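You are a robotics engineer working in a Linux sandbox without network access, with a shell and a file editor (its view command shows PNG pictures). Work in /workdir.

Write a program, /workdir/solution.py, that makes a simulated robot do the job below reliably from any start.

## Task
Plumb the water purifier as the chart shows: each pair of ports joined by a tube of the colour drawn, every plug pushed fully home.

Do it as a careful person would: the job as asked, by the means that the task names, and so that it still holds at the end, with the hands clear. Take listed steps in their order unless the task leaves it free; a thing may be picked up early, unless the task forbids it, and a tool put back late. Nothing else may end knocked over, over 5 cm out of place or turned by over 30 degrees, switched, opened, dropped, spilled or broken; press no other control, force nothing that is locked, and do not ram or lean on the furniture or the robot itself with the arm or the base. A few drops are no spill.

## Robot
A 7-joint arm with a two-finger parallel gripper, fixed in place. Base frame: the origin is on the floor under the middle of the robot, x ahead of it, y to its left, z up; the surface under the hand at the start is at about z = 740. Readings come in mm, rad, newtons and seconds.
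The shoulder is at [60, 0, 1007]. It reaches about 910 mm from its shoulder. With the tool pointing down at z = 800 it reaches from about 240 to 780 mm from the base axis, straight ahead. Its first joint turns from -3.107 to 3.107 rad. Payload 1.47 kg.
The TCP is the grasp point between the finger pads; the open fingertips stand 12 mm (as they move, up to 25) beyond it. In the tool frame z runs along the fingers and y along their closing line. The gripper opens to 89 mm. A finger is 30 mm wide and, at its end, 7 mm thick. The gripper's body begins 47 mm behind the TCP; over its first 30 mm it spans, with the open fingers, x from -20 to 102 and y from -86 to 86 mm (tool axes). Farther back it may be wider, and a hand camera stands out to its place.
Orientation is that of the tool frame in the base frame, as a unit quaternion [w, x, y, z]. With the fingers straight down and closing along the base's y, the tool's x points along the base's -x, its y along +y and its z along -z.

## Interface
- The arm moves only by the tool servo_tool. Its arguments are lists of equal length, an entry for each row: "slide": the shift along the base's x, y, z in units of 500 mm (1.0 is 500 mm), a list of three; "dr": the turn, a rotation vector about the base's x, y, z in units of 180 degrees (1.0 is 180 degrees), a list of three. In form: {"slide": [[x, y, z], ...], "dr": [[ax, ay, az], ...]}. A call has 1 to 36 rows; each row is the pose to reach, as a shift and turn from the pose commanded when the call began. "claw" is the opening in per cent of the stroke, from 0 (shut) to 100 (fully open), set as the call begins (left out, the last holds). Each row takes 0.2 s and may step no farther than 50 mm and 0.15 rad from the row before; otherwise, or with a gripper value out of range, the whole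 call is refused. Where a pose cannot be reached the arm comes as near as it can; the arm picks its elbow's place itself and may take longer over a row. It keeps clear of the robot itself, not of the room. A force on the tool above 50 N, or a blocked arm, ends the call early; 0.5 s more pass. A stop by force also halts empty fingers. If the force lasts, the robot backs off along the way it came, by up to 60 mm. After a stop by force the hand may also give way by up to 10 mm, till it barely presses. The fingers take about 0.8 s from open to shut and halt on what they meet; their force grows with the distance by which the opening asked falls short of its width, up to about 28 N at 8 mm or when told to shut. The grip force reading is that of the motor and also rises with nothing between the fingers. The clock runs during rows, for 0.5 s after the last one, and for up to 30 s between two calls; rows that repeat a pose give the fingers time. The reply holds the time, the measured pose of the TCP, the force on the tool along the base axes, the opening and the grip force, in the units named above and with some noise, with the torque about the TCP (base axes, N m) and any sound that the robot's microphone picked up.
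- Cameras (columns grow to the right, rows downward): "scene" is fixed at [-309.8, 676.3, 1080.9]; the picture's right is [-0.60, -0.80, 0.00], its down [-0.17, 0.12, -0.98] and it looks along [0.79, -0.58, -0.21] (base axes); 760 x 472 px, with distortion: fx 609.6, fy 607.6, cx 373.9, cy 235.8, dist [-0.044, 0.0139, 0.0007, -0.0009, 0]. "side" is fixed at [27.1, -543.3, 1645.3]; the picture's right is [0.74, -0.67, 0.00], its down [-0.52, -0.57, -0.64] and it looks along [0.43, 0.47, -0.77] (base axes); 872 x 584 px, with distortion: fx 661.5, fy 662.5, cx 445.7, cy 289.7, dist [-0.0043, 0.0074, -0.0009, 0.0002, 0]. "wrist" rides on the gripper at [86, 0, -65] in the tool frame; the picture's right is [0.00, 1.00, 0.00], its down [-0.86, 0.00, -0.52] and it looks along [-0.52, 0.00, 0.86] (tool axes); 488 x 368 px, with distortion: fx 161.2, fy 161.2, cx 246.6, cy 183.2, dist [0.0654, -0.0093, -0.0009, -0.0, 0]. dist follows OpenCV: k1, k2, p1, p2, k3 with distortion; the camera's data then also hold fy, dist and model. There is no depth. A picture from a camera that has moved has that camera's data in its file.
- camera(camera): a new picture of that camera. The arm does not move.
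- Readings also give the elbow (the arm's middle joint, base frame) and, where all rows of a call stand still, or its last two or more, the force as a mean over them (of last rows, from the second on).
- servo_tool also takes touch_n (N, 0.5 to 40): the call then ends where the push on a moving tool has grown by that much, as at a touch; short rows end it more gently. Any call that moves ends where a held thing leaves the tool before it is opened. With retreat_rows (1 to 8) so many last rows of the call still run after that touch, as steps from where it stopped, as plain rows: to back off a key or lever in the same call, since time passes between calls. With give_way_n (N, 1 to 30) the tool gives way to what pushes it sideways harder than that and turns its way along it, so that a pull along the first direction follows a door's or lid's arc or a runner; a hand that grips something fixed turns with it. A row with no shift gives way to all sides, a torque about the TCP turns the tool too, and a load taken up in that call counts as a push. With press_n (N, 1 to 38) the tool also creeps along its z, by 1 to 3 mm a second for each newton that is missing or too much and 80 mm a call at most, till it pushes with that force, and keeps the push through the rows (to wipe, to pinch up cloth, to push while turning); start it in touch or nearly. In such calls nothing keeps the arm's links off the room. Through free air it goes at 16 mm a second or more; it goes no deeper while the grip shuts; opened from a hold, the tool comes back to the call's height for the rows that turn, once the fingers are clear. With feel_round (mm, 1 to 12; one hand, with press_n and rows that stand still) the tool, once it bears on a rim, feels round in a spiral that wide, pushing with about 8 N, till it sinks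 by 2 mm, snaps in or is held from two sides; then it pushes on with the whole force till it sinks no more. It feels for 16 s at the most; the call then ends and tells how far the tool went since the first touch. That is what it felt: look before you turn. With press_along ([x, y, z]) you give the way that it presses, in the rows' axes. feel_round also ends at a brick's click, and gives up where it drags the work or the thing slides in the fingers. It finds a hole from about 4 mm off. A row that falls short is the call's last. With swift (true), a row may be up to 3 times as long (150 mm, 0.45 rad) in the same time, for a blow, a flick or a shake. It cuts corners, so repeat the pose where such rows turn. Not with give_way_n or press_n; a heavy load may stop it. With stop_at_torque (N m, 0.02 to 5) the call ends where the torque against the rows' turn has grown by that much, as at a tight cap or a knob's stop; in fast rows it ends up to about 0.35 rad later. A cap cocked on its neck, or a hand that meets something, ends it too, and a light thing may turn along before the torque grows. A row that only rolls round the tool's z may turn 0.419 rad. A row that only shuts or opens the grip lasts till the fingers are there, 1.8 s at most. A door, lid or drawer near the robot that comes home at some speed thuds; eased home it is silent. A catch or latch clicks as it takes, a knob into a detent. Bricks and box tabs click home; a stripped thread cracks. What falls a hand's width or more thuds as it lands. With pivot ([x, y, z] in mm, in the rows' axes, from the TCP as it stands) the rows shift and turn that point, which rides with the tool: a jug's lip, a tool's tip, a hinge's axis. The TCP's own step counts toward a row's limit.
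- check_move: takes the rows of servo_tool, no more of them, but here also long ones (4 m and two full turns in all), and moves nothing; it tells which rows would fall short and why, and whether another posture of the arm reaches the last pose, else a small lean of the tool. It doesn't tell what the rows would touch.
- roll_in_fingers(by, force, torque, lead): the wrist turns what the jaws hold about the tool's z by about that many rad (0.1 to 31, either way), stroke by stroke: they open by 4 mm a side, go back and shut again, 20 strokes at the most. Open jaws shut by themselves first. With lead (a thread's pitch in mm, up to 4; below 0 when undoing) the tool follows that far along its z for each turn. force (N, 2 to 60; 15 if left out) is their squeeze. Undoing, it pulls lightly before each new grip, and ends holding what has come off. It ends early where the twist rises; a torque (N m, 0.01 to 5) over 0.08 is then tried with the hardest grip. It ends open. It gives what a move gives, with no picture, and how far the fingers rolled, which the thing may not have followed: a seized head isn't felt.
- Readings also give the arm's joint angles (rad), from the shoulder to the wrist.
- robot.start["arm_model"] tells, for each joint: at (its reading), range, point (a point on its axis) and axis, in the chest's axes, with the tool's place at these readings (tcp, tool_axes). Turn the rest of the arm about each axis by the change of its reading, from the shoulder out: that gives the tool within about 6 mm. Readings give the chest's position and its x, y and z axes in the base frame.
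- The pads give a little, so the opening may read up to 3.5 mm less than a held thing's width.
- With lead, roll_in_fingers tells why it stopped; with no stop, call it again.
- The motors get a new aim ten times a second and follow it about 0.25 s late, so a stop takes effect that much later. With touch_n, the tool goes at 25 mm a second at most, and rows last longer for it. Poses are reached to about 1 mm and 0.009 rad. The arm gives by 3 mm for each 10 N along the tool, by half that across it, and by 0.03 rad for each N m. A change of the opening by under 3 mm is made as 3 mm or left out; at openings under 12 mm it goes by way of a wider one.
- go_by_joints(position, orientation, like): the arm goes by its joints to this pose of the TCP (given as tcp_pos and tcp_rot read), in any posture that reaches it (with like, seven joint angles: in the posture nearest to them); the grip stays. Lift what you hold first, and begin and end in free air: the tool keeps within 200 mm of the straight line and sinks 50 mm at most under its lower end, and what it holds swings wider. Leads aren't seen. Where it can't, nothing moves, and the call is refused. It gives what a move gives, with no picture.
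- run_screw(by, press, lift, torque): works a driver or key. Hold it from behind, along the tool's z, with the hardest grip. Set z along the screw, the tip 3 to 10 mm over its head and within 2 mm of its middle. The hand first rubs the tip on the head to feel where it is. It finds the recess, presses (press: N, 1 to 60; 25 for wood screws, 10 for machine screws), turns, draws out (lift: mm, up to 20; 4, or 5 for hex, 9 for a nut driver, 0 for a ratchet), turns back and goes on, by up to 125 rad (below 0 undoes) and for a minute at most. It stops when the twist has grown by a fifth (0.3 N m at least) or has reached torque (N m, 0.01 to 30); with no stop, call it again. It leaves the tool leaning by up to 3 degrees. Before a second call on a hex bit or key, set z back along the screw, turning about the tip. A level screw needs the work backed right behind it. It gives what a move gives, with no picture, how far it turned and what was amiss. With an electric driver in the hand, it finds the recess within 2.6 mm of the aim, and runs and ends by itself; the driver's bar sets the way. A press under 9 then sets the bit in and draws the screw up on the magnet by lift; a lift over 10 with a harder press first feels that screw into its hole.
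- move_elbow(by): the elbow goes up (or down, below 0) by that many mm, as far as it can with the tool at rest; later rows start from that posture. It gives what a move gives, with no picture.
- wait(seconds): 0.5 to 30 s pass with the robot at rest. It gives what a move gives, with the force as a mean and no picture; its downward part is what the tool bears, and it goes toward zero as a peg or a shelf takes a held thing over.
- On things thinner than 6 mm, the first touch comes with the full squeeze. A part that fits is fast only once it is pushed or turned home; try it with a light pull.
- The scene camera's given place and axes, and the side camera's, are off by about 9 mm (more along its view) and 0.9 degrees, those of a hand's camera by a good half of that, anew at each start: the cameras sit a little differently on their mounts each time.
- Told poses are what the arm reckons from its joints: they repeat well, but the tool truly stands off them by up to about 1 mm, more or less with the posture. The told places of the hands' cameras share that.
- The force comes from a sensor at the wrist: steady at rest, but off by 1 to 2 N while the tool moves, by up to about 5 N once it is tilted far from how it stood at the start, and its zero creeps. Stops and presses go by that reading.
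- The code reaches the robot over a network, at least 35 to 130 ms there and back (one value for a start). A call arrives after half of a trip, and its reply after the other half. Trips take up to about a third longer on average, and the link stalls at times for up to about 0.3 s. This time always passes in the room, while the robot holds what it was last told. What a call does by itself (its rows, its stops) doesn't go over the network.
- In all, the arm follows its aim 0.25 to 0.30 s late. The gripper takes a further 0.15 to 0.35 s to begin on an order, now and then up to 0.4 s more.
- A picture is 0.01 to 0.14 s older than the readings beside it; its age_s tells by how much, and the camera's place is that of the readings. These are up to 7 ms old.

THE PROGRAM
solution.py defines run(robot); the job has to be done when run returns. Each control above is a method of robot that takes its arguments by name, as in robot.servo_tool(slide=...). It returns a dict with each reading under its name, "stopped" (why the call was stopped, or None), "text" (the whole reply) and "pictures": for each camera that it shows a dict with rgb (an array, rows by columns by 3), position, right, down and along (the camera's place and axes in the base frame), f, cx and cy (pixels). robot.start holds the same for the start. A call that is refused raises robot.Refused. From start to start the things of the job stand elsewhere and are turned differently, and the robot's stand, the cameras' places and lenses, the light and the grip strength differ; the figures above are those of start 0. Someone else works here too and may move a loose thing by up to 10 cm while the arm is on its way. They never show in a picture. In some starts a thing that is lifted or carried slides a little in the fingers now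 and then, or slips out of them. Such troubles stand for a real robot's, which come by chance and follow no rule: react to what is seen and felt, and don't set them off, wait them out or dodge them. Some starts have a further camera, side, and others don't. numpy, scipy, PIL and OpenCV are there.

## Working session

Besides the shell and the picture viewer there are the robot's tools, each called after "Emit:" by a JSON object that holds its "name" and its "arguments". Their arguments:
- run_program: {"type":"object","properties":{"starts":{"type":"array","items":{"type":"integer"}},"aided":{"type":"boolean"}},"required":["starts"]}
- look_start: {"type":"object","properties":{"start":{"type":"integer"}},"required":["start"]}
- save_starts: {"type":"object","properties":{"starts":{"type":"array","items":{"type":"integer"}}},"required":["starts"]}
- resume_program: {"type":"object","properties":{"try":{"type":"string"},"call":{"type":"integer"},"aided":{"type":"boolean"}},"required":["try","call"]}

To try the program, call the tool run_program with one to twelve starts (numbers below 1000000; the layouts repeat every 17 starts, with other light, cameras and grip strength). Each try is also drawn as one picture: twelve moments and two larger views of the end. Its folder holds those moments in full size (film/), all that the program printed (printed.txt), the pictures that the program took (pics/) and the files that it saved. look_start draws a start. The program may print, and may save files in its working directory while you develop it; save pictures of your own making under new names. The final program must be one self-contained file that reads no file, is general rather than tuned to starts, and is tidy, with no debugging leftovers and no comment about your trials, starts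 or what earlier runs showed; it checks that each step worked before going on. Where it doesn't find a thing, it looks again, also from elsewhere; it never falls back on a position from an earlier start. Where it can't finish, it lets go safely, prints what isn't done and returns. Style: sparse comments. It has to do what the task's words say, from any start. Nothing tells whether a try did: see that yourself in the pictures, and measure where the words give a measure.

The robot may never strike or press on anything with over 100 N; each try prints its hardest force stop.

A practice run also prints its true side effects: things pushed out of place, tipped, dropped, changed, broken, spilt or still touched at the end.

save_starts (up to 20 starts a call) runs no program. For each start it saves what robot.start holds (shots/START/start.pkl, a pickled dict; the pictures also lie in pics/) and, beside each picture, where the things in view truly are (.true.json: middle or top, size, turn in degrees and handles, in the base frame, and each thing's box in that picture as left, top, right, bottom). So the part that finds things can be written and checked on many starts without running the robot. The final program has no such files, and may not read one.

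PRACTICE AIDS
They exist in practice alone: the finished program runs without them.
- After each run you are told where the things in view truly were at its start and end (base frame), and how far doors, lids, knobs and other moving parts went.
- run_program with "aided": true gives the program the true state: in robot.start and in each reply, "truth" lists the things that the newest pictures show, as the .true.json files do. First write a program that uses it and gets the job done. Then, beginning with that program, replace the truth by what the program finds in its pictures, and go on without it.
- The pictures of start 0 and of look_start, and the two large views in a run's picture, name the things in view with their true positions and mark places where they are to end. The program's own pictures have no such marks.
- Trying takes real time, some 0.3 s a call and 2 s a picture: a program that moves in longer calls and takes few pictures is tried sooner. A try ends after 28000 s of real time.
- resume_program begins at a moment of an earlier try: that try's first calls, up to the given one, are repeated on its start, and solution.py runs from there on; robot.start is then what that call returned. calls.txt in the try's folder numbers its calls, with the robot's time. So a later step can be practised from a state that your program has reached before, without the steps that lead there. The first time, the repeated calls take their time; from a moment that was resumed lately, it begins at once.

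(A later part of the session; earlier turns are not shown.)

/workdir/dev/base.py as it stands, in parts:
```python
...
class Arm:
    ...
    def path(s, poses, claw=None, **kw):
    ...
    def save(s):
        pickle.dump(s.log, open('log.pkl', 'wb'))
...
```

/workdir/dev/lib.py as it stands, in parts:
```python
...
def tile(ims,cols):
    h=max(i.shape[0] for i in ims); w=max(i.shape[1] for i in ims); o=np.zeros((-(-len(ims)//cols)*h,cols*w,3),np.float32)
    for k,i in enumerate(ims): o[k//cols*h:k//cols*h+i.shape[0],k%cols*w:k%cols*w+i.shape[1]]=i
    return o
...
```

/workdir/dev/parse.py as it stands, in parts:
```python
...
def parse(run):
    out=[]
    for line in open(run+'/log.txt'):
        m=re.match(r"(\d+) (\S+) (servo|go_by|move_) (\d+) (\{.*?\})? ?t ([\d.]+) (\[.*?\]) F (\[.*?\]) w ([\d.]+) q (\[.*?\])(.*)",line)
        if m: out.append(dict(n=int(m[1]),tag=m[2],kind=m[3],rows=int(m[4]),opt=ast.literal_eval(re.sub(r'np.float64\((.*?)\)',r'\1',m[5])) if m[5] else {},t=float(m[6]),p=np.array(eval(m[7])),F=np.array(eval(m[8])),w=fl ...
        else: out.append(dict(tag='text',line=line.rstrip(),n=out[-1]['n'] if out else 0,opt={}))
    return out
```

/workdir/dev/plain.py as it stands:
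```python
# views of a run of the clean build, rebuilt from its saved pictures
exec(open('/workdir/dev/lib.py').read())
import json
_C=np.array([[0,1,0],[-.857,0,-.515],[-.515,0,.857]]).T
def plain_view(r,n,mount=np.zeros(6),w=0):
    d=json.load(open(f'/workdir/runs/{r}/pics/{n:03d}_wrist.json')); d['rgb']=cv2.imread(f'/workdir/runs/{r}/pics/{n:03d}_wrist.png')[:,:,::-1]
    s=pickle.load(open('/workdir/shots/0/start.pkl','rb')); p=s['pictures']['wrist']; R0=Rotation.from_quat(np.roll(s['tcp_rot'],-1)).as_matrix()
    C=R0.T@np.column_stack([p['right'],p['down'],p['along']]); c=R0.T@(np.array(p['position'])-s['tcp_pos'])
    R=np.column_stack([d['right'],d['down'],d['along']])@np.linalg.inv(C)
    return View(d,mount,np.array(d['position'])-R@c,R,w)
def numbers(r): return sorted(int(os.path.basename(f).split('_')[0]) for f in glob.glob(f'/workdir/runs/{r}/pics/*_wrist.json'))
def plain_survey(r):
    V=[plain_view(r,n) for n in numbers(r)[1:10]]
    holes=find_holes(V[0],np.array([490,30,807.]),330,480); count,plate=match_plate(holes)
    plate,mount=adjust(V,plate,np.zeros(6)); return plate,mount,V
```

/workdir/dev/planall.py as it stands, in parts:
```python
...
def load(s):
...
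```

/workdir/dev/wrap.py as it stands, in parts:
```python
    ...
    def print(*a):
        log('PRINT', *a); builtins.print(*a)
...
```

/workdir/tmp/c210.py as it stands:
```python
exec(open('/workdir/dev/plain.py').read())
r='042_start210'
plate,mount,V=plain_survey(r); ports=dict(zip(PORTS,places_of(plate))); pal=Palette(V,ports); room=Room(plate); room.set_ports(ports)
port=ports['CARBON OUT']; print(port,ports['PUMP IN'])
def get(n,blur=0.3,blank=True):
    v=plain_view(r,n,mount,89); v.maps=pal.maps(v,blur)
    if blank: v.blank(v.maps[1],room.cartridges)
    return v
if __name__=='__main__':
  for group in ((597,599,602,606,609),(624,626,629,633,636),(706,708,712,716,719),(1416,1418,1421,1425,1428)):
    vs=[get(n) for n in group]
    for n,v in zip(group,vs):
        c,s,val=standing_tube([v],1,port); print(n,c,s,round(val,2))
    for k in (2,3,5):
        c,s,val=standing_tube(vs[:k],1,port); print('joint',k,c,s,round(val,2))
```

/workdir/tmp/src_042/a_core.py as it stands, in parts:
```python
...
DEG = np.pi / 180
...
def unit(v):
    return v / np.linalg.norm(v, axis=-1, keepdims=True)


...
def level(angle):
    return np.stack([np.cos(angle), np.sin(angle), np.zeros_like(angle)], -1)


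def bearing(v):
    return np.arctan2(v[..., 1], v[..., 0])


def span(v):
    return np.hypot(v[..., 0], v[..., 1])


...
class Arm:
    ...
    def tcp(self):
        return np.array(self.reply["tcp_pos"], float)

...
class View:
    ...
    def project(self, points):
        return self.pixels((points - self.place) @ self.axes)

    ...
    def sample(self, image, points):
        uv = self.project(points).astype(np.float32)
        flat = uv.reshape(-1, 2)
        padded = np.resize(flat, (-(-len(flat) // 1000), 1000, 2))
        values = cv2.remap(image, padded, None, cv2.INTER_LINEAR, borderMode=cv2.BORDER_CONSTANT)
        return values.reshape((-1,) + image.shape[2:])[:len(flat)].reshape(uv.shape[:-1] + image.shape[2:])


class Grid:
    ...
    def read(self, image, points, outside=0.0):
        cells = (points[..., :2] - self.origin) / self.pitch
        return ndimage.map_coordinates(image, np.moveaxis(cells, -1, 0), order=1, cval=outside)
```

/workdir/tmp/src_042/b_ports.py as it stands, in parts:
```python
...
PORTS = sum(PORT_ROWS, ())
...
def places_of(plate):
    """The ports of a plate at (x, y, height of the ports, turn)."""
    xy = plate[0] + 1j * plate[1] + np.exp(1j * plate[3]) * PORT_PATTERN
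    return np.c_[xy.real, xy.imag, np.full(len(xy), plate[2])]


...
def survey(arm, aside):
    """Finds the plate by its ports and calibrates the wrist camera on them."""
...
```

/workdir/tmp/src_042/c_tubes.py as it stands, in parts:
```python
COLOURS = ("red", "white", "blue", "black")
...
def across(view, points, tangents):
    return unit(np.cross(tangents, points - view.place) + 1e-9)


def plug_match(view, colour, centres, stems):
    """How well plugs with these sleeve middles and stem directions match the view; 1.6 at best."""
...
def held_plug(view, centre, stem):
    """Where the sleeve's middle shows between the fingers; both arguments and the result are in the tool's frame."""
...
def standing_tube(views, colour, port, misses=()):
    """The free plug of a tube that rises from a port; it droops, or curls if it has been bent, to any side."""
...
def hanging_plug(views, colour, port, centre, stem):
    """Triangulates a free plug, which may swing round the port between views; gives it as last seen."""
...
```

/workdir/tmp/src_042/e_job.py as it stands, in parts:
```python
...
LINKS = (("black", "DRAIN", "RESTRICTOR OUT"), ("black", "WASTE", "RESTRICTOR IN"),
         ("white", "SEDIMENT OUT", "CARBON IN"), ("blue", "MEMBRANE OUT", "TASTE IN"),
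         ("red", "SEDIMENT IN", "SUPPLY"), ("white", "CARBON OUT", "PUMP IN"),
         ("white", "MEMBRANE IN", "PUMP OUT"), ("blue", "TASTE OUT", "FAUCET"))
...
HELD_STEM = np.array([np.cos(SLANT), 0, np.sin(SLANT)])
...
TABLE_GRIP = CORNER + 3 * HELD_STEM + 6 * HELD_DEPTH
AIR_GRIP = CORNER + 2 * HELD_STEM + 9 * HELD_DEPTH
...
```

View /workdir/tmp/o.png

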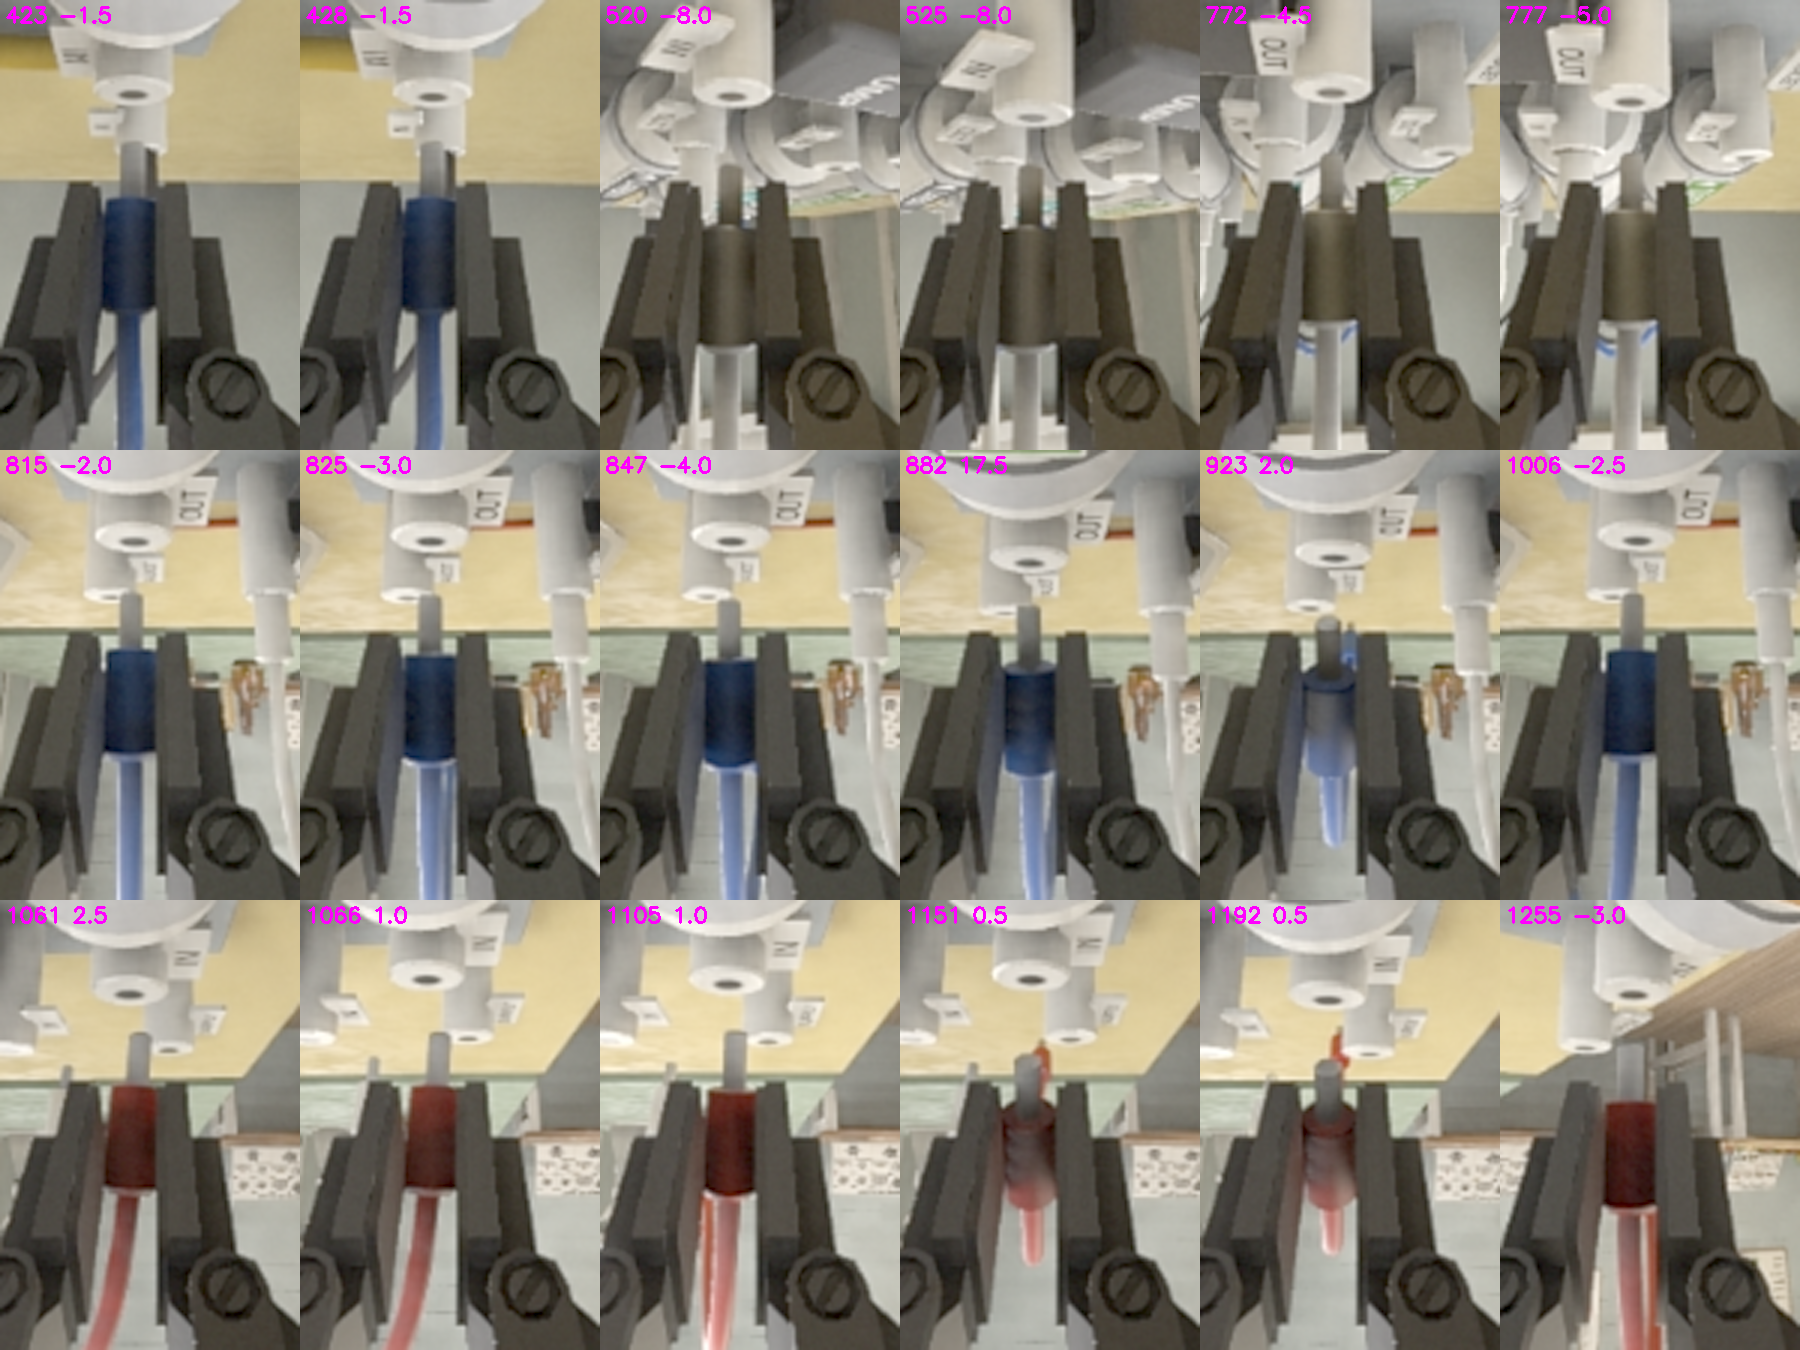

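```bash
cd /workdir && cat > tmp/c210b.py <<'E'
__name__='x'
exec(open('tmp/c210.py').read())
ims=[]
for a,b,c,name in ((510,513,515,'CARBON OUT'),(761,765,767,'MEMBRANE IN')):
    port=ports[name]
    ce,s,val=standing_tube([get(a)],1,port); print(ce-port,s,val)
    vs=[]
    for n in (b,c):
        vs.append(get(n,0.8,False)); ce,s,cl=hanging_plug(vs,1,port,ce,s); print(n,ce-port,s,cl)
    for v in vs:
        u=v.project(ce).astype(int); k=6
        im=cv2.resize(np.ascontiguousarray(v.rgb[u[1]-45:u[1]+45,u[0]-35:u[0]+35]),None,fx=k,fy=k,interpolation=cv2.INTER_CUBIC)
        side=across(v,ce,s)
        for al,w in ((-13,9),(13,9),(28,5)):
            P=((v.project(np.array([ce+al*s-w*side,ce+al*s+w*side]))-u+[35,45]+.5)*k).astype(np.int32); cv2.polylines(im,[P],False,(255,0,255),1)
        ims.append(im)
save('tmp/o.png',tile(ims,4))
E
python tmp/c210b.py; cat tmp/sights.py | head -30
```

```text
[416.82 285.58 806.7 ] [402.02 354.09 806.7 ]
[  2.31 186.99  57.72] [-0.01  0.91 -0.41] 2.666371584051014
513 [  2.   185.03  59.79] [-0.    0.93 -0.36] 1.6441488006357459
515 [  2.28 183.58  64.98] [-0.    0.93 -0.37] 1.5922607744366835
[ -3.08 184.2   65.87] [-0.    0.94 -0.35] 2.772569326188472
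765 [ -2.29 184.91  65.72] [-0.    0.95 -0.33] 1.7202780578179777
767 [ -2.2  180.96  73.59] [-0.01  0.94 -0.34] 1.7345864792337853
exec(open('dev/lib.py').read())
ims=[]
for spec in sys.argv[1:]:
    r,ns=spec.split(':'); ns=[int(x) for x in ns.split(',')]; r='runs/'+r
    ports,mount=pickle.load(open(r+'/ports.pkl','rb'))[:2]; prev=None
    for l in views_of(r):
        if l['tag']!='sight': prev=l['tag']; continue
        if not any(0<=n-l['n']<=3 for n in ns): continue
        v=view_of(l,mount); grip=TABLE_GRIP if prev=='find_again' else AIR_GRIP; h=held_plug(v,grip,HELD_STEM)
        k=1.9; im=cv2.resize(l['pic']['rgb'][125:290,182:312],None,fx=k,fy=k,interpolation=cv2.INTER_CUBIC)
        for u in (-13,13,28):
            p=(v.project(v.tcp+v.tool@(h+u*HELD_STEM))-[182,125]+.5)*k; cv2.line(im,(int(p[0])+22,int(p[1])),(int(p[0])+32,int(p[1])),(0,255,0),1)
        P=[t for t in l['truth'] or [] if 'plug' in t['name']]; s=''
        if P:
            t=min(P,key=lambda t:np.linalg.norm(np.array(t['centre'])-v.tcp)); q=v.tool.T@(np.array(t['centre'])-v.tcp)-grip-7.5*HELD_STEM
            if np.linalg.norm(q)<30: s='a%.1f d%.1f t%d'%(q@HELD_STEM,q@HELD_DEPTH,t['tilt'])
        cv2.putText(im,'%s %d s%.1f'%(r[-2:],l['n'],(h-grip)@HELD_STEM),(3,14),0,.5,(255,0,255)); cv2.putText(im,s,(3,305),0,.5,(255,255,0)); ims.append(im)
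save('tmp/a.png',tile(ims,6))
```

View /workdir/tmp/o.png

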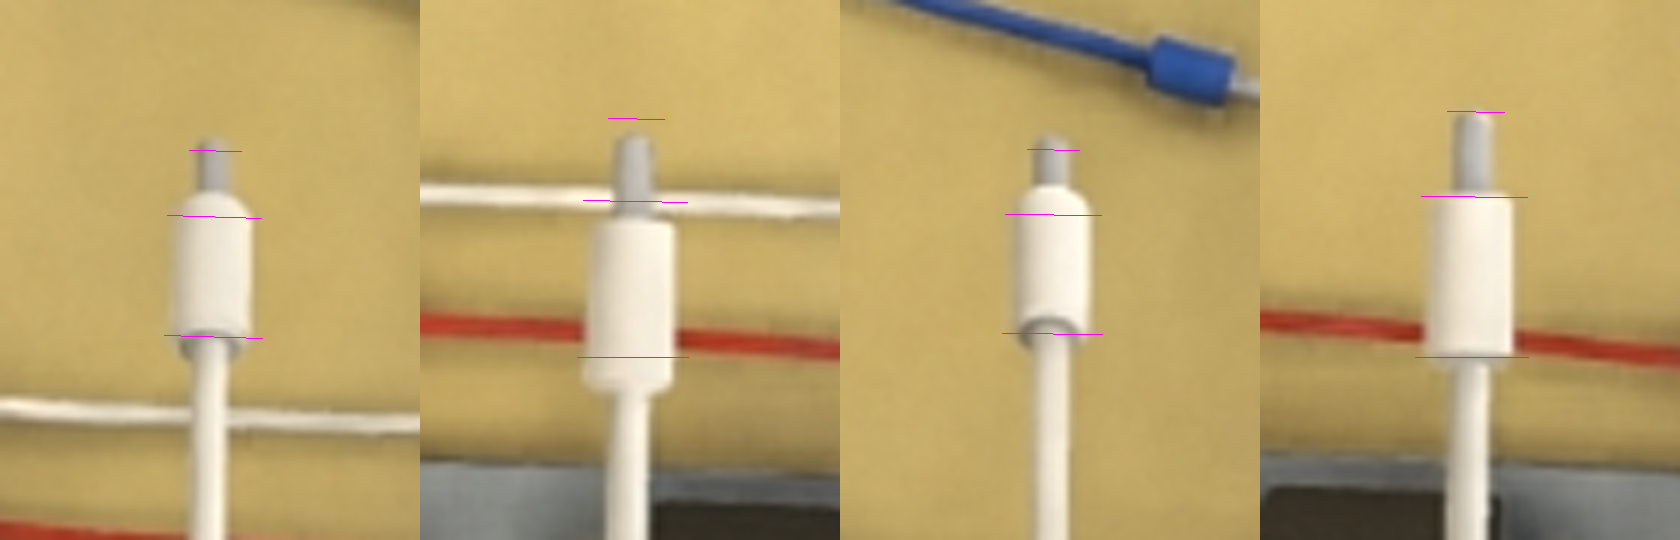

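```bash
cd /workdir && cat > tmp/offs.py <<'E'
exec(open('/workdir/dev/plain.py').read())
out=[]
for r in sorted(glob.glob('runs/039_*')+glob.glob('runs/040_*')+glob.glob('runs/042_*')):
    r=os.path.basename(r); N=numbers(r); prev=None; seq=[]
    for n in N:
        v=plain_view(r,n,np.zeros(6),14); h=bearing(v.tool[:,1])+np.pi/2; t=np.arctan2(v.tool[:,2]@level(h),-v.tool[2,2])/DEG
        seq.append((n,t,v))
    for i,(n,t,v) in enumerate(seq):
        if i and t<-33 and v.tcp[2]<885 and not (seq[i-1][1]<-33 and seq[i-1][2].tcp[2]<885):
            air=seq[i-1][2].tcp[2]>850; g=AIR_GRIP if air else TABLE_GRIP
            c=held_plug(v,g,HELD_STEM); k=i
            while k<len(seq) and seq[k][1]<-20 and seq[k][2].tcp[2]<885: k+=1
            px=v.sample(v.rgb,v.tcp+v.tool@(c-25*HELD_STEM)[None].T.ravel()[None].T.ravel() if 0 else (v.tcp+v.tool@(c-25*HELD_STEM))[None])[0]
            col='red' if px[0]>1.4*px[1] else 'blue' if px[2]>1.3*px[0] else 'black' if px.max()<70 else 'white'
            out.append((r,n,air,col,(c-g)@HELD_STEM,(c-g)[1],k-i,(seq[k][0] if k<len(seq) else n)-n,[s[0] for s in seq[i-3:i]]))
pickle.dump(out,open('tmp/offs.pkl','wb'))
for air in (0,1):
    for col in COLOURS:
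        o=[x for x in out if x[2]==air and x[3]==col]; a=np.array([x[4] for x in o]); 
        print(air,col,len(o),'along',np.percentile(a,[0,5,25,50,75,95,100]),'sights',np.bincount([x[6] for x in o]))
print([x[:2]+x[3:8] for x in out if x[2] and (x[4]<-5 or x[4]>1.5 or x[6]>2)])
print([x[:2]+x[3:8] for x in out if not x[2] and (x[4]<-5 or x[4]>1.5 or x[6]>2)])
E
python tmp/offs.py | sed 's/np.float64//g'
```

```text
0 red 32 along [-8.   -4.95 -1.25  2.25  4.    7.35 18.  ] sights [ 0 27  5]
0 white 103 along [-18.    -7.5   -3.5    0.     3.25   5.     9.  ] sights [ 0 67 33  2  0  1]
0 blue 71 along [-18.    -8.    -2.5    0.5    3.     4.75   5.5 ] sights [ 0 58 12  0  0  1]
0 black 83 along [-8.   -4.95 -1.    1.    3.75  7.9  18.  ] sights [ 0 55 28]
1 red 34 along [-7.   -5.17 -2.37  0.    2.87  5.17  6.  ] sights [ 0 23 10  1]
1 white 82 along [-18.    -7.95  -4.5   -2.25   1.5    5.5    6.5 ] sights [ 0 47 34  1]
1 blue 68 along [-8.   -6.   -2.62 -0.75  2.    4.82  5.5 ] sights [ 0 37 31]
1 black 104 along [-9.   -6.   -2.5  -0.25  2.    5.    8.  ] sights [ 0 38 65  1]
[('039_start143', 534, 'blue', (-6.000000000000001), (-1.1999999999999984), 2, 58), ('039_start144', 237, 'blue', (2.000000000000001), (3.0000000000000053), 1, 17), ('039_start144', 358, 'white', (2.999999999999999), (3.0000000000000053), 1, 17), ('039_start146', 193, 'black', (1.5000000000000013), (-0.9999999999999982), 1, 18), ('039_start146', 252, 'black', (2.000000000000001), (-0.9999999999999982), 1, 17), ('039_start146', 308, 'blue', (2.4999999999999987), (-0.9999999999999982), 2, 35), ('039_start146', 379, 'black', (2.4999999999999987), (-1.1999999999999984), 1, 30), ('039_start146', 445, 'white', (2.000000000000001), (-1.3999999999999986), 2, 31), ('039_start146', 607, 'red', (3.499999999999999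), (-1.1999999999999984), 1, 16), ('039_start148', 172, 'black', (2.4999999999999987), (1.2000000000000037), 1, 16), ('039_start148', 295, 'black', (2.000000000000001), (1.0000000000000036), 2, 41), ('039_start148', 374, 'white', (3.9999999999999996), (1.2000000000000037), 2, 35), ('039_start149', 70, 'black', (3.9999999999999996), (3.0000000000000053), 1, 22), ('039_start149', 132, 'blue', (5.500000000000001), (3.0000000000000053), 1, 20), ('039_start149', 189, 'black', (3.499999999999999), (3.0000000000000053), 2, 40), ('039_start149', 288, 'black', (6.500000000000002), (3.0000000000000053), 2, 43), ('039_start149', 367, 'red', (4.5), (3.0000000000000053), 2, 34), ('039_start149', 438, 'white', (5.500000000000001), (3.0000000000000053), 1, 16), ('039_start149', 492, 'white', (6.000000000000001), (3.0000000000000053), 1, 16), ('039_start149', 544, 'blue', (5.500000000000001), (3.0000000000000053), 1, 16), ('039_start151', 96, 'black', (1.5000000000000013), (-0.5999999999999979), 2, 34), ('039_start151', 344, 'white', (2.999999999999999), (-0.3999999999999977), 1, 16), ('039_start151', 398, 'red', (4.5), (-0.5999999999999979), 1, 17), ('039_start151', 526, 'white', (4.5), (-0.9999999999999982), 1, 18), ('039_start151', 580, 'blue', (3.9999999999999996), (-0.5999999999999979), 1, 16), ('039_start152', 72, 'black', (2.4999999999999987), (1.400000000000004), 2, 45), ('039_start152', 348, 'white', (-5.500000000000001), (1.400000000000004), 2, 35), ('039_start153', 380, 'red', (1.5000000000000013), (-2.1999999999999993), 1, 15), ('039_start153', 431, 'white', (1.5000000000000013), (-2.3999999999999995), 1, 16), ('039_start153', 483, 'blue', (2.000000000000001), (-2.1999999999999993), 1, 17), ('039_start154', 109, 'black', (1.5000000000000013), (3.0000000000000053), 2, 50), ('039_start154',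 217, 'black', (3.499999999999999), (3.0000000000000053), 2, 36), ('039_start154', 308, 'blue', (2.999999999999999), (3.0000000000000053), 2, 56), ('039_start154', 412, 'white', (2.000000000000001), (3.0000000000000053), 2, 42), ('039_start154', 488, 'black', (1.5000000000000013), (3.0000000000000053), 2, 57), ('039_start154', 795, 'white', (1.5000000000000013), (3.0000000000000053), 1, 16), ('039_start155', 154, 'white', (-5.500000000000001), (3.0000000000000053), 2, 36), ('039_start155', 463, 'white', (-5.500000000000001), (1.8000000000000043), 1, 17), ('039_start155', 556, 'white', (-5.500000000000001), (3.0000000000000053), 2, 51), ('039_start155', 656, 'white', (-6.999999999999999), (2.400000000000005), 2, 33), ('039_start156', 93, 'blue', (3.9999999999999996), (3.0000000000000053), 2, 42), ('039_start156', 259, 'blue', (2.999999999999999), (3.0000000000000053), 1, 17), ('039_start156', 371, 'black', (3.499999999999999), (2.800000000000005), 1, 17), ('039_start156', 424, 'black', (2.999999999999999), (3.0000000000000053), 1, 15), ('039_start156', 488, 'red', (4.5), (2.800000000000005), 1, 17), ('039_start156', 543, 'white', (6.000000000000001), (2.800000000000005), 1, 16), ('039_start156', 595, 'blue', (2.4999999999999987), (2.800000000000005), 1, 14), ('040_start158', 441, 'blue', (2.4999999999999987), (-3.0), 2, 29), ('040_start158', 506, 'red', (5.500000000000001), (-3.0), 1, 16), ('040_start158', 558, 'black', (5.0), (-3.0), 1, 17), ('040_start158', 610, 'black', (4.5), (-3.0), 1, 16), ('040_start158', 663, 'blue', (4.5), (-3.0), 1, 16), ('040_start159', 74, 'black', (-5.500000000000001), (-1.799999999999999), 1, 20), ('040_start159', 155, 'black', (-7.5), (-1.799999999999999), 2, 35), ('040_start159', 252, 'white', (-6.000000000000001), (-1.799999999999999), 2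, 35), ('040_start159', 334, 'blue', (-7.5), (-1.799999999999999), 2, 37), ('040_start159', 612, 'red', (-5.500000000000001), (-1.799999999999999), 1, 17), ('040_start162', 74, 'black', (-6.000000000000001), (0.20000000000000284), 1, 21), ('040_start162', 385, 'white', (-6.000000000000001), (0.20000000000000284), 1, 16), ('040_start164', 87, 'black', (2.000000000000001), (-3.0), 2, 34), ('040_start164', 203, 'black', (2.000000000000001), (-3.0), 2, 41), ('040_start164', 444, 'red', (2.999999999999999), (-3.0), 3, 66), ('040_start164', 545, 'white', (2.4999999999999987), (-3.0), 2, 36), ('040_start164', 616, 'white', (2.999999999999999), (-3.0), 1, 28), ('040_start164', 679, 'blue', (1.5000000000000013), (-3.0), 2, 47), ('040_start165', 111, 'white', (3.9999999999999996), (2.2000000000000046), 1, 17), ('040_start165', 168, 'black', (5.0), (2.2000000000000046), 1, 17), ('040_start165', 223, 'blue', (2.999999999999999), (2.0000000000000044), 1, 18), ('040_start165', 293, 'black', (2.4999999999999987), (2.2000000000000046), 1, 17), ('040_start165', 347, 'white', (5.500000000000001), (2.2000000000000046), 1, 17), ('040_start165', 403, 'black', (3.499999999999999), (2.0000000000000044), 1, 18), ('040_start165', 457, 'blue', (5.0), (2.0000000000000044), 1, 22), ('040_start165', 540, 'red', (5.0), (2.0000000000000044), 1, 17), ('040_start171', 345, 'white', (1.5000000000000013), (2.2000000000000046), 2, 38), ('040_start171', 419, 'white', (1.5000000000000013), (2.0000000000000044), 1, 16), ('040_start171', 573, 'white', (2.000000000000001), (2.0000000000000044), 1, 16), ('040_start174', 99, 'black', (2.000000000000001), (3.0000000000000053), 2, 47), ('040_start174', 421, 'blue', (2.000000000000001), (3.0000000000000053), 2, 43), ('040_start175', 91, 'black', (2.000000000000001),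 (-0.9999999999999982), 3, 89), ('040_start175', 240, 'black', (1.5000000000000013), (-0.9999999999999982), 2, 36), ('040_start175', 314, 'blue', (1.5000000000000013), (-0.799999999999998), 2, 39), ('040_start175', 419, 'white', (1.5000000000000013), (-1.3999999999999986), 1, 15), ('040_start175', 469, 'red', (6.000000000000001), (-0.9999999999999982), 1, 17), ('040_start175', 538, 'white', (6.500000000000002), (-0.9999999999999982), 1, 16), ('040_start175', 630, 'blue', (5.0), (-0.9999999999999982), 1, 16), ('040_start175', 681, 'white', (4.5), (-1.3999999999999986), 1, 29), ('040_start181', 482, 'white', (-5.500000000000001), (2.6645352591003757e-15), 1, 46), ('042_start200', 94, 'black', (2.999999999999999), (1.8000000000000043), 2, 34), ('042_start200', 321, 'black', (5.0), (1.8000000000000043), 2, 37), ('042_start200', 395, 'white', (-18.0), (1.8000000000000043), 2, 48), ('042_start200', 493, 'white', (5.500000000000001), (2.0000000000000044), 1, 15), ('042_start200', 543, 'blue', (2.000000000000001), (2.0000000000000044), 1, 33), ('042_start201', 93, 'black', (7.999999999999999), (-0.799999999999998), 2, 47), ('042_start201', 198, 'black', (6.500000000000002), (-0.799999999999998), 2, 62), ('042_start201', 299, 'white', (-18.0), (-0.5999999999999979), 2, 42), ('042_start201', 379, 'black', (7.999999999999999), (-0.799999999999998), 2, 39), ('042_start201', 472, 'white', (-18.0), (-0.9999999999999982), 2, 36), ('042_start201', 542, 'white', (5.0), (-0.9999999999999982), 2, 42), ('042_start201', 621, 'white', (-18.0), (-0.5999999999999979), 1, 18), ('042_start201', 696, 'red', (2.999999999999999), (-0.5999999999999979), 2, 51), ('042_start202', 88, 'black', (-6.000000000000001), (-0.5999999999999979), 2, 39), ('042_start202', 168, 'black', (-6.5), (-0.5999999999999979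), 2, 42), ('042_start202', 248, 'blue', (-6.5), (-0.5999999999999979), 2, 43), ('042_start202', 344, 'black', (-6.000000000000001), (-0.799999999999998), 2, 56), ('042_start202', 438, 'red', (-6.999999999999999), (-0.5999999999999979), 1, 31), ('042_start202', 505, 'white', (-7.999999999999999), (-0.5999999999999979), 2, 55), ('042_start202', 616, 'blue', (-7.999999999999999), (-0.5999999999999979), 1, 17), ('042_start202', 668, 'black', (-9.0), (-0.5999999999999979), 2, 53), ('042_start203', 92, 'black', (6.000000000000001), (2.6645352591003757e-15), 2, 39), ('042_start203', 286, 'blue', (4.5), (2.6645352591003757e-15), 1, 19), ('042_start203', 361, 'black', (5.0), (2.6645352591003757e-15), 1, 17), ('042_start203', 499, 'white', (3.499999999999999), (0.20000000000000284), 1, 17), ('042_start203', 602, 'red', (2.4999999999999987), (2.6645352591003757e-15), 2, 66), ('042_start204', 314, 'white', (2.4999999999999987), (1.600000000000004), 2, 40), ('042_start204', 530, 'white', (-2.0000000000000018), (2.800000000000005), 3, 92), ('042_start205', 201, 'blue', (2.4999999999999987), (1.400000000000004), 2, 55), ('042_start205', 319, 'black', (2.4999999999999987), (1.600000000000004), 2, 36), ('042_start205', 426, 'black', (1.5000000000000013), (1.600000000000004), 2, 41), ('042_start207', 211, 'blue', (-6.000000000000001), (3.0000000000000053), 2, 38), ('042_start208', 208, 'black', (-5.500000000000001), (3.0000000000000053), 1, 19), ('042_start210', 520, 'black', (-7.999999999999999), (0.8000000000000034), 2, 70)]
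[('039_start144', 148, 'black', (3.9999999999999996), (3.0000000000000053), 1, 20), ('039_start144', 207, 'blue', (2.000000000000001), (3.0000000000000053), 1, 18), ('039_start144', 263, 'white', (1.5000000000000013), (3.0000000000000053), 3, 83), ('039_start144', 402, 'white', (2.000000000000001), (3.0000000000000053), 1, 18), ('039_start144', 500, 'white', (2.999999999999999), (3.0000000000000053), 2, 56), ('039_start144', 645, 'white', (2.000000000000001), (3.0000000000000053), 1, 17), ('039_start144', 727, 'blue', (2.4999999999999987), (3.0000000000000053), 1, 18), ('039_start146', 38, 'black', (2.000000000000001), (-1.1999999999999984), 2, 42), ('039_start146', 221, 'black', (5.500000000000001), (-0.9999999999999982), 1, 20), ('039_start146', 352, 'black', (1.5000000000000013), (-1.5999999999999988), 1, 18), ('039_start146', 417, 'black', (2.000000000000001), (-1.3999999999999986), 1, 18), ('039_start146', 484, 'blue', (2.000000000000001), (-0.9999999999999982), 1, 18), ('039_start148', 82, 'white', (2.999999999999999), (1.0000000000000036), 1, 21), ('039_start148', 142, 'white', (1.5000000000000013), (1.0000000000000036), 1, 19), ('039_start148', 197, 'blue', (3.499999999999999), (1.0000000000000036), 1, 19), ('039_start148', 563, 'red', (3.9999999999999996), (1.0000000000000036), 2, 42), ('039_start149', 38, 'black', (6.999999999999998), (3.0000000000000053), 1, 20), ('039_start149', 102, 'blue', (-18.0), (3.0000000000000053), 1, 19), ('039_start149', 161, 'black', (6.999999999999998), (3.0000000000000053), 1, 17), ('039_start149', 238, 'white', (6.500000000000002), (3.0000000000000053), 2, 40), ('039_start149', 339, 'red', (9.0), (3.0000000000000053), 1, 19), ('039_start149', 410, 'white', (9.0), (3.0000000000000053), 1, 18), ('039_start149', 462, 'black', (8.5),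 (3.0000000000000053), 1, 19), ('039_start149', 517, 'blue', (5.500000000000001), (3.0000000000000053), 1, 16), ('039_start151', 39, 'black', (3.499999999999999), (-0.5999999999999979), 2, 44), ('039_start151', 140, 'black', (6.000000000000001), (-0.5999999999999979), 2, 38), ('039_start151', 237, 'blue', (4.5), (-0.1999999999999975), 1, 20), ('039_start151', 316, 'white', (3.9999999999999996), (-0.9999999999999982), 1, 16), ('039_start151', 368, 'red', (3.9999999999999996), (-0.5999999999999979), 1, 19), ('039_start151', 423, 'white', (3.9999999999999996), (-0.799999999999998), 1, 17), ('039_start151', 499, 'white', (3.499999999999999), (-0.799999999999998), 1, 17), ('039_start151', 552, 'blue', (3.499999999999999), (-0.799999999999998), 1, 19), ('039_start152', 38, 'black', (2.000000000000001), (1.600000000000004), 1, 21), ('039_start152', 391, 'white', (1.5000000000000013), (1.400000000000004), 1, 18), ('039_start152', 475, 'blue', (1.5000000000000013), (1.600000000000004), 1, 18), ('039_start152', 553, 'red', (1.5000000000000013), (1.600000000000004), 1, 17), ('039_start153', 351, 'red', (2.999999999999999), (-2.1999999999999993), 1, 18), ('039_start153', 404, 'black', (2.000000000000001), (-2.5999999999999996), 1, 18), ('039_start154', 51, 'black', (2.4999999999999987), (3.0000000000000053), 2, 47), ('039_start154', 169, 'black', (2.4999999999999987), (3.0000000000000053), 2, 36), ('039_start154', 262, 'blue', (2.4999999999999987), (3.0000000000000053), 2, 34), ('039_start154', 383, 'white', (1.5000000000000013), (3.0000000000000053), 1, 17), ('039_start154', 462, 'white', (3.499999999999999), (3.0000000000000053), 1, 16), ('039_start154', 554, 'blue', (3.499999999999999), (3.0000000000000053), 2, 37), ('039_start154', 655, 'red', (3.499999999999999), (3.0000000000000053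), 1, 18), ('039_start154', 755, 'white', (4.5), (3.0000000000000053), 2, 30), ('039_start155', 362, 'black', (11.000000000000002), (2.0000000000000044), 1, 17), ('039_start155', 615, 'white', (-5.500000000000001), (2.2000000000000046), 2, 30), ('039_start156', 38, 'black', (2.000000000000001), (3.0000000000000053), 2, 43), ('039_start156', 145, 'blue', (2.4999999999999987), (3.0000000000000053), 1, 18), ('039_start156', 227, 'blue', (2.999999999999999), (3.0000000000000053), 1, 20), ('039_start156', 322, 'white', (6.500000000000002), (2.800000000000005), 2, 37), ('039_start156', 397, 'black', (3.9999999999999996), (2.800000000000005), 1, 16), ('039_start156', 460, 'red', (3.9999999999999996), (2.800000000000005), 1, 17), ('039_start156', 515, 'black', (6.500000000000002), (3.0000000000000053), 1, 19), ('039_start156', 568, 'blue', (3.9999999999999996), (2.800000000000005), 1, 17), ('040_start157', 249, 'white', (2.000000000000001), (2.800000000000005), 1, 17), ('040_start157', 302, 'black', (1.5000000000000013), (3.0000000000000053), 1, 17), ('040_start157', 354, 'blue', (2.000000000000001), (2.800000000000005), 1, 17), ('040_start157', 406, 'red', (2.4999999999999987), (2.600000000000005), 1, 18), ('040_start157', 461, 'white', (1.5000000000000013), (2.800000000000005), 1, 18), ('040_start158', 38, 'black', (4.5), (-3.0), 2, 46), ('040_start158', 149, 'black', (4.5), (-3.0), 2, 40), ('040_start158', 267, 'white', (5.0), (-3.0), 2, 58), ('040_start158', 385, 'blue', (4.5), (-3.0), 2, 46), ('040_start158', 479, 'red', (2.4999999999999987), (-3.0), 1, 17), ('040_start158', 530, 'white', (3.499999999999999), (-3.0), 1, 18), ('040_start158', 583, 'white', (3.9999999999999996), (-3.0), 1, 17), ('040_start158', 634, 'blue', (5.0), (-3.0), 1, 19), ('040_start159', 41, 'black',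 (-6.000000000000001), (-1.799999999999999), 1, 20), ('040_start159', 104, 'black', (-6.000000000000001), (-1.799999999999999), 2, 41), ('040_start159', 199, 'white', (-7.5), (-1.799999999999999), 2, 41), ('040_start159', 304, 'blue', (-7.5), (-1.799999999999999), 1, 19), ('040_start159', 380, 'white', (-6.500000000000002), (-1.9999999999999991), 1, 10), ('040_start159', 446, 'white', (-6.000000000000001), (-1.799999999999999), 1, 18), ('040_start159', 518, 'blue', (-6.500000000000002), (-1.9999999999999991), 1, 19), ('040_start159', 584, 'red', (-5.500000000000001), (-1.799999999999999), 1, 18), ('040_start162', 41, 'black', (18.0), (0.400000000000003), 1, 20), ('040_start162', 105, 'white', (-6.000000000000001), (0.20000000000000284), 1, 21), ('040_start162', 165, 'black', (18.0), (0.20000000000000284), 1, 20), ('040_start162', 282, 'blue', (-6.000000000000001), (0.20000000000000284), 1, 19), ('040_start162', 328, 'white', (-6.000000000000001), (2.6645352591003757e-15), 1, 19), ('040_start162', 420, 'red', (18.0), (0.20000000000000284), 1, 17), ('040_start164', 38, 'white', (3.9999999999999996), (-3.0), 2, 36), ('040_start164', 131, 'white', (3.499999999999999), (-3.0), 2, 62), ('040_start164', 253, 'white', (2.4999999999999987), (-3.0), 1, 17), ('040_start164', 315, 'blue', (2.999999999999999), (-3.0), 2, 58), ('040_start164', 416, 'red', (3.499999999999999), (-3.0), 1, 17), ('040_start164', 519, 'white', (4.5), (-3.0), 1, 15), ('040_start164', 589, 'white', (6.000000000000001), (-3.0), 1, 17), ('040_start164', 652, 'blue', (3.9999999999999996), (-3.0), 1, 17), ('040_start165', 80, 'white', (3.9999999999999996), (2.2000000000000046), 1, 20), ('040_start165', 138, 'white', (5.0), (2.2000000000000046), 1, 19), ('040_start165', 194, 'blue', (3.9999999999999996), (2.0000000000000044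), 1, 19), ('040_start165', 263, 'black', (2.4999999999999987), (2.0000000000000044), 1, 19), ('040_start165', 319, 'white', (4.5), (2.400000000000005), 1, 18), ('040_start165', 372, 'black', (3.9999999999999996), (2.2000000000000046), 1, 19), ('040_start165', 429, 'blue', (4.5), (2.2000000000000046), 1, 18), ('040_start165', 499, 'red', (3.499999999999999), (2.2000000000000046), 2, 32), ('040_start171', 151, 'black', (2.000000000000001), (2.0000000000000044), 1, 18), ('040_start171', 230, 'blue', (2.999999999999999), (2.2000000000000046), 1, 17), ('040_start171', 318, 'white', (2.4999999999999987), (2.2000000000000046), 1, 16), ('040_start171', 392, 'white', (3.499999999999999), (2.0000000000000044), 1, 16), ('040_start171', 443, 'blue', (1.5000000000000013), (2.0000000000000044), 1, 17), ('040_start171', 496, 'red', (3.9999999999999996), (2.0000000000000044), 1, 16), ('040_start171', 547, 'white', (2.999999999999999), (2.0000000000000044), 1, 17), ('040_start174', 473, 'black', (1.5000000000000013), (3.0000000000000053), 1, 17), ('040_start174', 599, 'red', (2.4999999999999987), (3.0000000000000053), 2, 32), ('040_start174', 665, 'black', (1.5000000000000013), (3.0000000000000053), 1, 16), ('040_start175', 39, 'black', (4.5), (-0.9999999999999982), 2, 38), ('040_start175', 189, 'black', (2.999999999999999), (-1.1999999999999984), 2, 41), ('040_start175', 285, 'blue', (2.999999999999999), (-0.9999999999999982), 1, 17), ('040_start175', 362, 'white', (5.0), (-1.1999999999999984), 2, 45), ('040_start175', 442, 'red', (4.5), (-1.1999999999999984), 1, 18), ('040_start175', 495, 'white', (4.5), (-1.3999999999999986), 2, 33), ('040_start175', 581, 'blue', (3.9999999999999996), (-0.9999999999999982), 2, 40), ('040_start175', 654, 'white', (4.5), (-1.3999999999999986), 1, 18),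 ('040_start176', 230, 'white', (1.5000000000000013), (-1.1999999999999984), 2, 32), ('040_start176', 366, 'black', (1.5000000000000013), (-1.1999999999999984), 1, 17), ('040_start176', 419, 'black', (2.000000000000001), (-0.9999999999999982), 1, 18), ('040_start176', 484, 'blue', (2.4999999999999987), (-0.9999999999999982), 1, 16), ('040_start176', 546, 'red', (2.000000000000001), (-0.799999999999998), 1, 18), ('042_start200', 38, 'black', (6.500000000000002), (1.8000000000000043), 2, 44), ('042_start200', 138, 'blue', (5.0), (2.0000000000000044), 1, 18), ('042_start200', 224, 'black', (5.500000000000001), (1.8000000000000043), 1, 17), ('042_start200', 278, 'white', (5.0), (1.8000000000000043), 2, 32), ('042_start200', 367, 'white', (2.999999999999999), (2.0000000000000044), 1, 17), ('042_start200', 466, 'white', (4.5), (1.8000000000000043), 1, 17), ('042_start200', 516, 'blue', (3.9999999999999996), (1.8000000000000043), 1, 17), ('042_start200', 584, 'red', (6.000000000000001), (1.8000000000000043), 2, 41), ('042_start201', 38, 'black', (7.999999999999999), (-0.5999999999999979), 2, 43), ('042_start201', 149, 'black', (6.999999999999998), (-0.799999999999998), 2, 38), ('042_start201', 269, 'blue', (-18.0), (-0.5999999999999979), 1, 18), ('042_start201', 350, 'white', (7.999999999999999), (-0.799999999999998), 1, 17), ('042_start201', 446, 'white', (-17.5), (-0.799999999999998), 1, 17), ('042_start201', 517, 'white', (-18.0), (-0.9999999999999982), 1, 15), ('042_start201', 592, 'blue', (-17.5), (-0.5999999999999979), 1, 19), ('042_start201', 647, 'white', (-17.000000000000004), (-0.5999999999999979), 2, 39), ('042_start202', 38, 'black', (-7.999999999999999), (-0.799999999999998), 2, 37), ('042_start202', 137, 'black', (-6.999999999999998), (-0.5999999999999979), 1, 18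), ('042_start202', 219, 'blue', (-7.999999999999999), (-0.5999999999999979), 1, 18), ('042_start202', 300, 'white', (-7.999999999999999), (-0.799999999999998), 2, 33), ('042_start202', 409, 'red', (-7.999999999999999), (-0.5999999999999979), 1, 18), ('042_start202', 478, 'white', (-8.5), (-0.799999999999998), 1, 17), ('042_start202', 589, 'blue', (-7.999999999999999), (-0.799999999999998), 1, 17), ('042_start202', 641, 'white', (-7.5), (-0.799999999999998), 1, 18), ('042_start203', 38, 'black', (1.5000000000000013), (2.6645352591003757e-15), 2, 42), ('042_start203', 141, 'black', (4.5), (2.6645352591003757e-15), 1, 20), ('042_start203', 254, 'blue', (3.9999999999999996), (0.20000000000000284), 1, 22), ('042_start203', 386, 'white', (4.5), (0.20000000000000284), 2, 38), ('042_start203', 471, 'black', (3.9999999999999996), (2.6645352591003757e-15), 1, 18), ('042_start203', 524, 'blue', (5.0), (0.20000000000000284), 1, 18), ('042_start203', 575, 'red', (4.5), (0.20000000000000284), 1, 18), ('042_start204', 285, 'white', (2.000000000000001), (1.2000000000000037), 1, 19), ('042_start204', 427, 'white', (-3.499999999999999), (2.0000000000000044), 3, 94), ('042_start206', 479, 'blue', (1.5000000000000013), (-0.5999999999999979), 1, 18), ('042_start210', 815, 'blue', (-2.0000000000000018), (-3.0), 5, 176), ('042_start210', 1061, 'white', (2.4999999999999987), (-3.0), 5, 179)]
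```

```bash
cd /workdir && cat >> dev/plain.py <<'E'
def surveyed(r):
    c=f'/workdir/runs/{r}/survey.pkl'
    if not os.path.exists(c): pickle.dump(plain_survey(r)[:2],open(c,'wb'))
    return pickle.load(open(c,'rb'))
E
cat > tmp/offs.py <<'E'
exec(open('/workdir/dev/plain.py').read())
out=[]
for r in sorted(glob.glob('runs/039_*')+glob.glob('runs/040_*')+glob.glob('runs/042_*')):
    r=os.path.basename(r); N=numbers(r); seq=[]; plate,mount=surveyed(r); ports=dict(zip(PORTS,places_of(plate)))
    for n in N:
        v=plain_view(r,n,mount,14); h=bearing(v.tool[:,1])+np.pi/2; t=np.arctan2(v.tool[:,2]@level(h),-v.tool[2,2])/DEG
        seq.append((n,t,v))
    for i,(n,t,v) in enumerate(seq):
        if i and t<-33 and v.tcp[2]<885 and not (seq[i-1][1]<-33 and seq[i-1][2].tcp[2]<885):
            air=seq[i-1][2].tcp[2]>850; g=AIR_GRIP if air else TABLE_GRIP
            c=held_plug(v,g,HELD_STEM); k=i
            while k<len(seq) and seq[k][1]<-20 and seq[k][2].tcp[2]<885: k+=1
            name=min(ports,key=lambda p:span(ports[p]-v.tcp-v.tool@g)); col=[l[0] for l in LINKS if name in l][0]
            out.append((r,n,int(air),col,round(float((c-g)@HELD_STEM),1),round(float((c-g)[1]),1),k-i,(seq[k][0] if k<len(seq) else n)-n,[s[0] for s in seq[i-3:i]],name))
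pickle.dump(out,open('tmp/offs.pkl','wb'))
for air in (0,1):
    for col in COLOURS:
        o=[x for x in out if x[2]==air and x[3]==col]; a=np.array([x[4] for x in o]); 
        print(air,col,len(o),'along',np.percentile(a,[0,5,25,50,75,95,100]),'sights',np.bincount([x[6] for x in o]))
for air in (1,0): print(air,[(x[0][-3:],x[1],x[3],x[4],x[5],x[6]) for x in out if x[2]==air and (abs(x[4])>3 or x[6]>2)][:30])
E
python tmp/offs.py | tr -d "'"
```

```text
0 red 37 along [-1.5 -1.   0.5  1.5  2.5  4.1  5.5] sights [ 0 28  8  0  0  1]
0 white 107 along [-3.  -1.   0.   1.5  2.   3.   4.5] sights [ 0 79 26  2]
0 blue 73 along [-2.5 -1.5  0.   1.   1.5  3.2  4. ] sights [ 0 58 14  0  0  1]
0 black 72 along [-1.5 -1.  -0.5  0.5  1.5  2.5  3.5] sights [ 0 42 30]
1 red 36 along [-2.   -1.62 -1.    0.25  1.    2.12  3.  ] sights [ 0 24 11  1]
1 white 108 along [-5.  -2.  -1.   0.   1.   2.5  3.5] sights [ 0 62 45  1]
1 blue 72 along [-2.5 -2.  -1.5 -0.5  1.   2.   2.5] sights [ 0 40 32]
1 black 72 along [-3.  -2.  -1.   0.   1.   2.   2.5] sights [ 0 19 52  1]
1 [(144, 358, white, 3.5, 1.4, 1), (164, 444, red, 0.5, 0.8, 3), (175, 91, black, -1.0, 1.2, 3), (204, 530, white, 0.0, 3.0, 3), (207, 343, white, 3.5, 0.8, 2), (210, 520, white, -5.0, 1.0, 2)]
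0 [(144, 263, white, 1.5, 1.4, 3), (144, 500, red, 3.5, 1.0, 2), (146, 221, black, 3.5, 1.2, 1), (148, 563, red, 4.5, 1.2, 2), (155, 415, white, 4.5, 2.0, 2), (157, 302, white, 3.5, 1.2, 1), (157, 406, red, 3.5, 0.8, 1), (157, 461, white, 4.0, 1.0, 1), (171, 496, red, 4.0, 1.4, 1), (174, 599, red, 4.0, 1.2, 2), (176, 484, blue, 4.0, 0.4, 1), (176, 546, red, 3.5, 0.6, 1), (179, 361, blue, 4.0, 1.0, 1), (204, 427, white, 0.5, 2.8, 3), (206, 479, blue, 3.5, 1.0, 1), (208, 401, blue, 3.5, 1.4, 1), (208, 543, white, 3.5, 1.4, 1), (210, 815, blue, 3.0, 1.0, 5), (210, 1061, red, 5.5, 1.0, 5)]
```

```bash
cd /workdir && cat > tmp/c210c.py <<'E'
__name__='x'
exec(open('tmp/c210.py').read())
ims=[]; ce=np.array([390.4,412.3,830.4]); s=unit(np.array([-.05,.23,-.97]))
for n in (590,599,606,609,612,639,666,668,695,1355):
    v=get(n,0.8,False); u=v.project(ce).astype(int); k=3.5; H,W=60,50
    c2,s2,cl=hanging_plug([v],1,port,ce,s); print(n,np.round(plug_match(v,1,ce,s),2),c2-ce,s2,round(cl,2),'cam',v.place-ce)
    cut=lambda a: cv2.resize(np.ascontiguousarray(np.pad(a,((H,H),(W,W),(0,0)))[u[1]:u[1]+2*H,u[0]:u[0]+2*W]),None,fx=k,fy=k,interpolation=cv2.INTER_CUBIC)
    im=cut(v.rgb); side=across(v,ce,s)
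    for al,w in ((-13,9),(13,9),(28,5)):
        P=((v.project(np.array([ce+al*s-w*side,ce+al*s+w*side]))-u+[W,H]+.5)*k).astype(np.int32); cv2.polylines(im,[P],False,(255,0,255),1)
    cv2.putText(im,str(n),(5,22),0,.7,(255,0,255),2); ims.append(im)
save('tmp/o.png',tile(ims,5))
E
python tmp/c210c.py
```

```text
[416.82 285.58 806.7 ] [402.02 354.09 806.7 ]
590 0.83 [ 5.42 -8.53 25.72] [-0.08  0.35 -0.93] 1.35 cam [ 70.07 -86.84 250.99]
599 0.56 [ 1.5   2.99 11.9 ] [-0.04  0.33 -0.94] 0.9 cam [ 40.73 133.55 201.07]
606 0.56 [-3.34 -5.21 12.02] [-0.    0.28 -0.96] 0.83 cam [-104.24 -114.25  241.21]
609 0.53 [ 3.16 -2.22 -1.  ] [-0.25  0.4  -0.88] 1.24 cam [ 156.78 -135.55  241.56]
612 0.93 [-3.09 -0.43  7.6 ] [-0.03  0.24 -0.97] 1.33 cam [-80.61  15.27 181.06]
639 0.54 [ 2.5  12.12 17.04] [-0.03  0.48 -0.87] 0.89 cam [ 32.51 126.88 134.24]
666 0.68 [-0.39  0.77  5.89] [-0.02  0.2  -0.98] 0.97 cam [  5.02  64.62 198.74]
668 0.28 [2.98 4.99 3.41] [ 0.02  0.25 -0.97] 0.8 cam [-21.95 159.79  69.75]
695 0.38 [ 2.87 19.38  2.63] [-0.15  0.47 -0.87] 0.78 cam [ 35.82 137.72  85.24]
1355 0.61 [ 3.96 10.95 13.11] [-0.03  0.46 -0.89] 0.97 cam [ 34.91 125.49 124.68]
```

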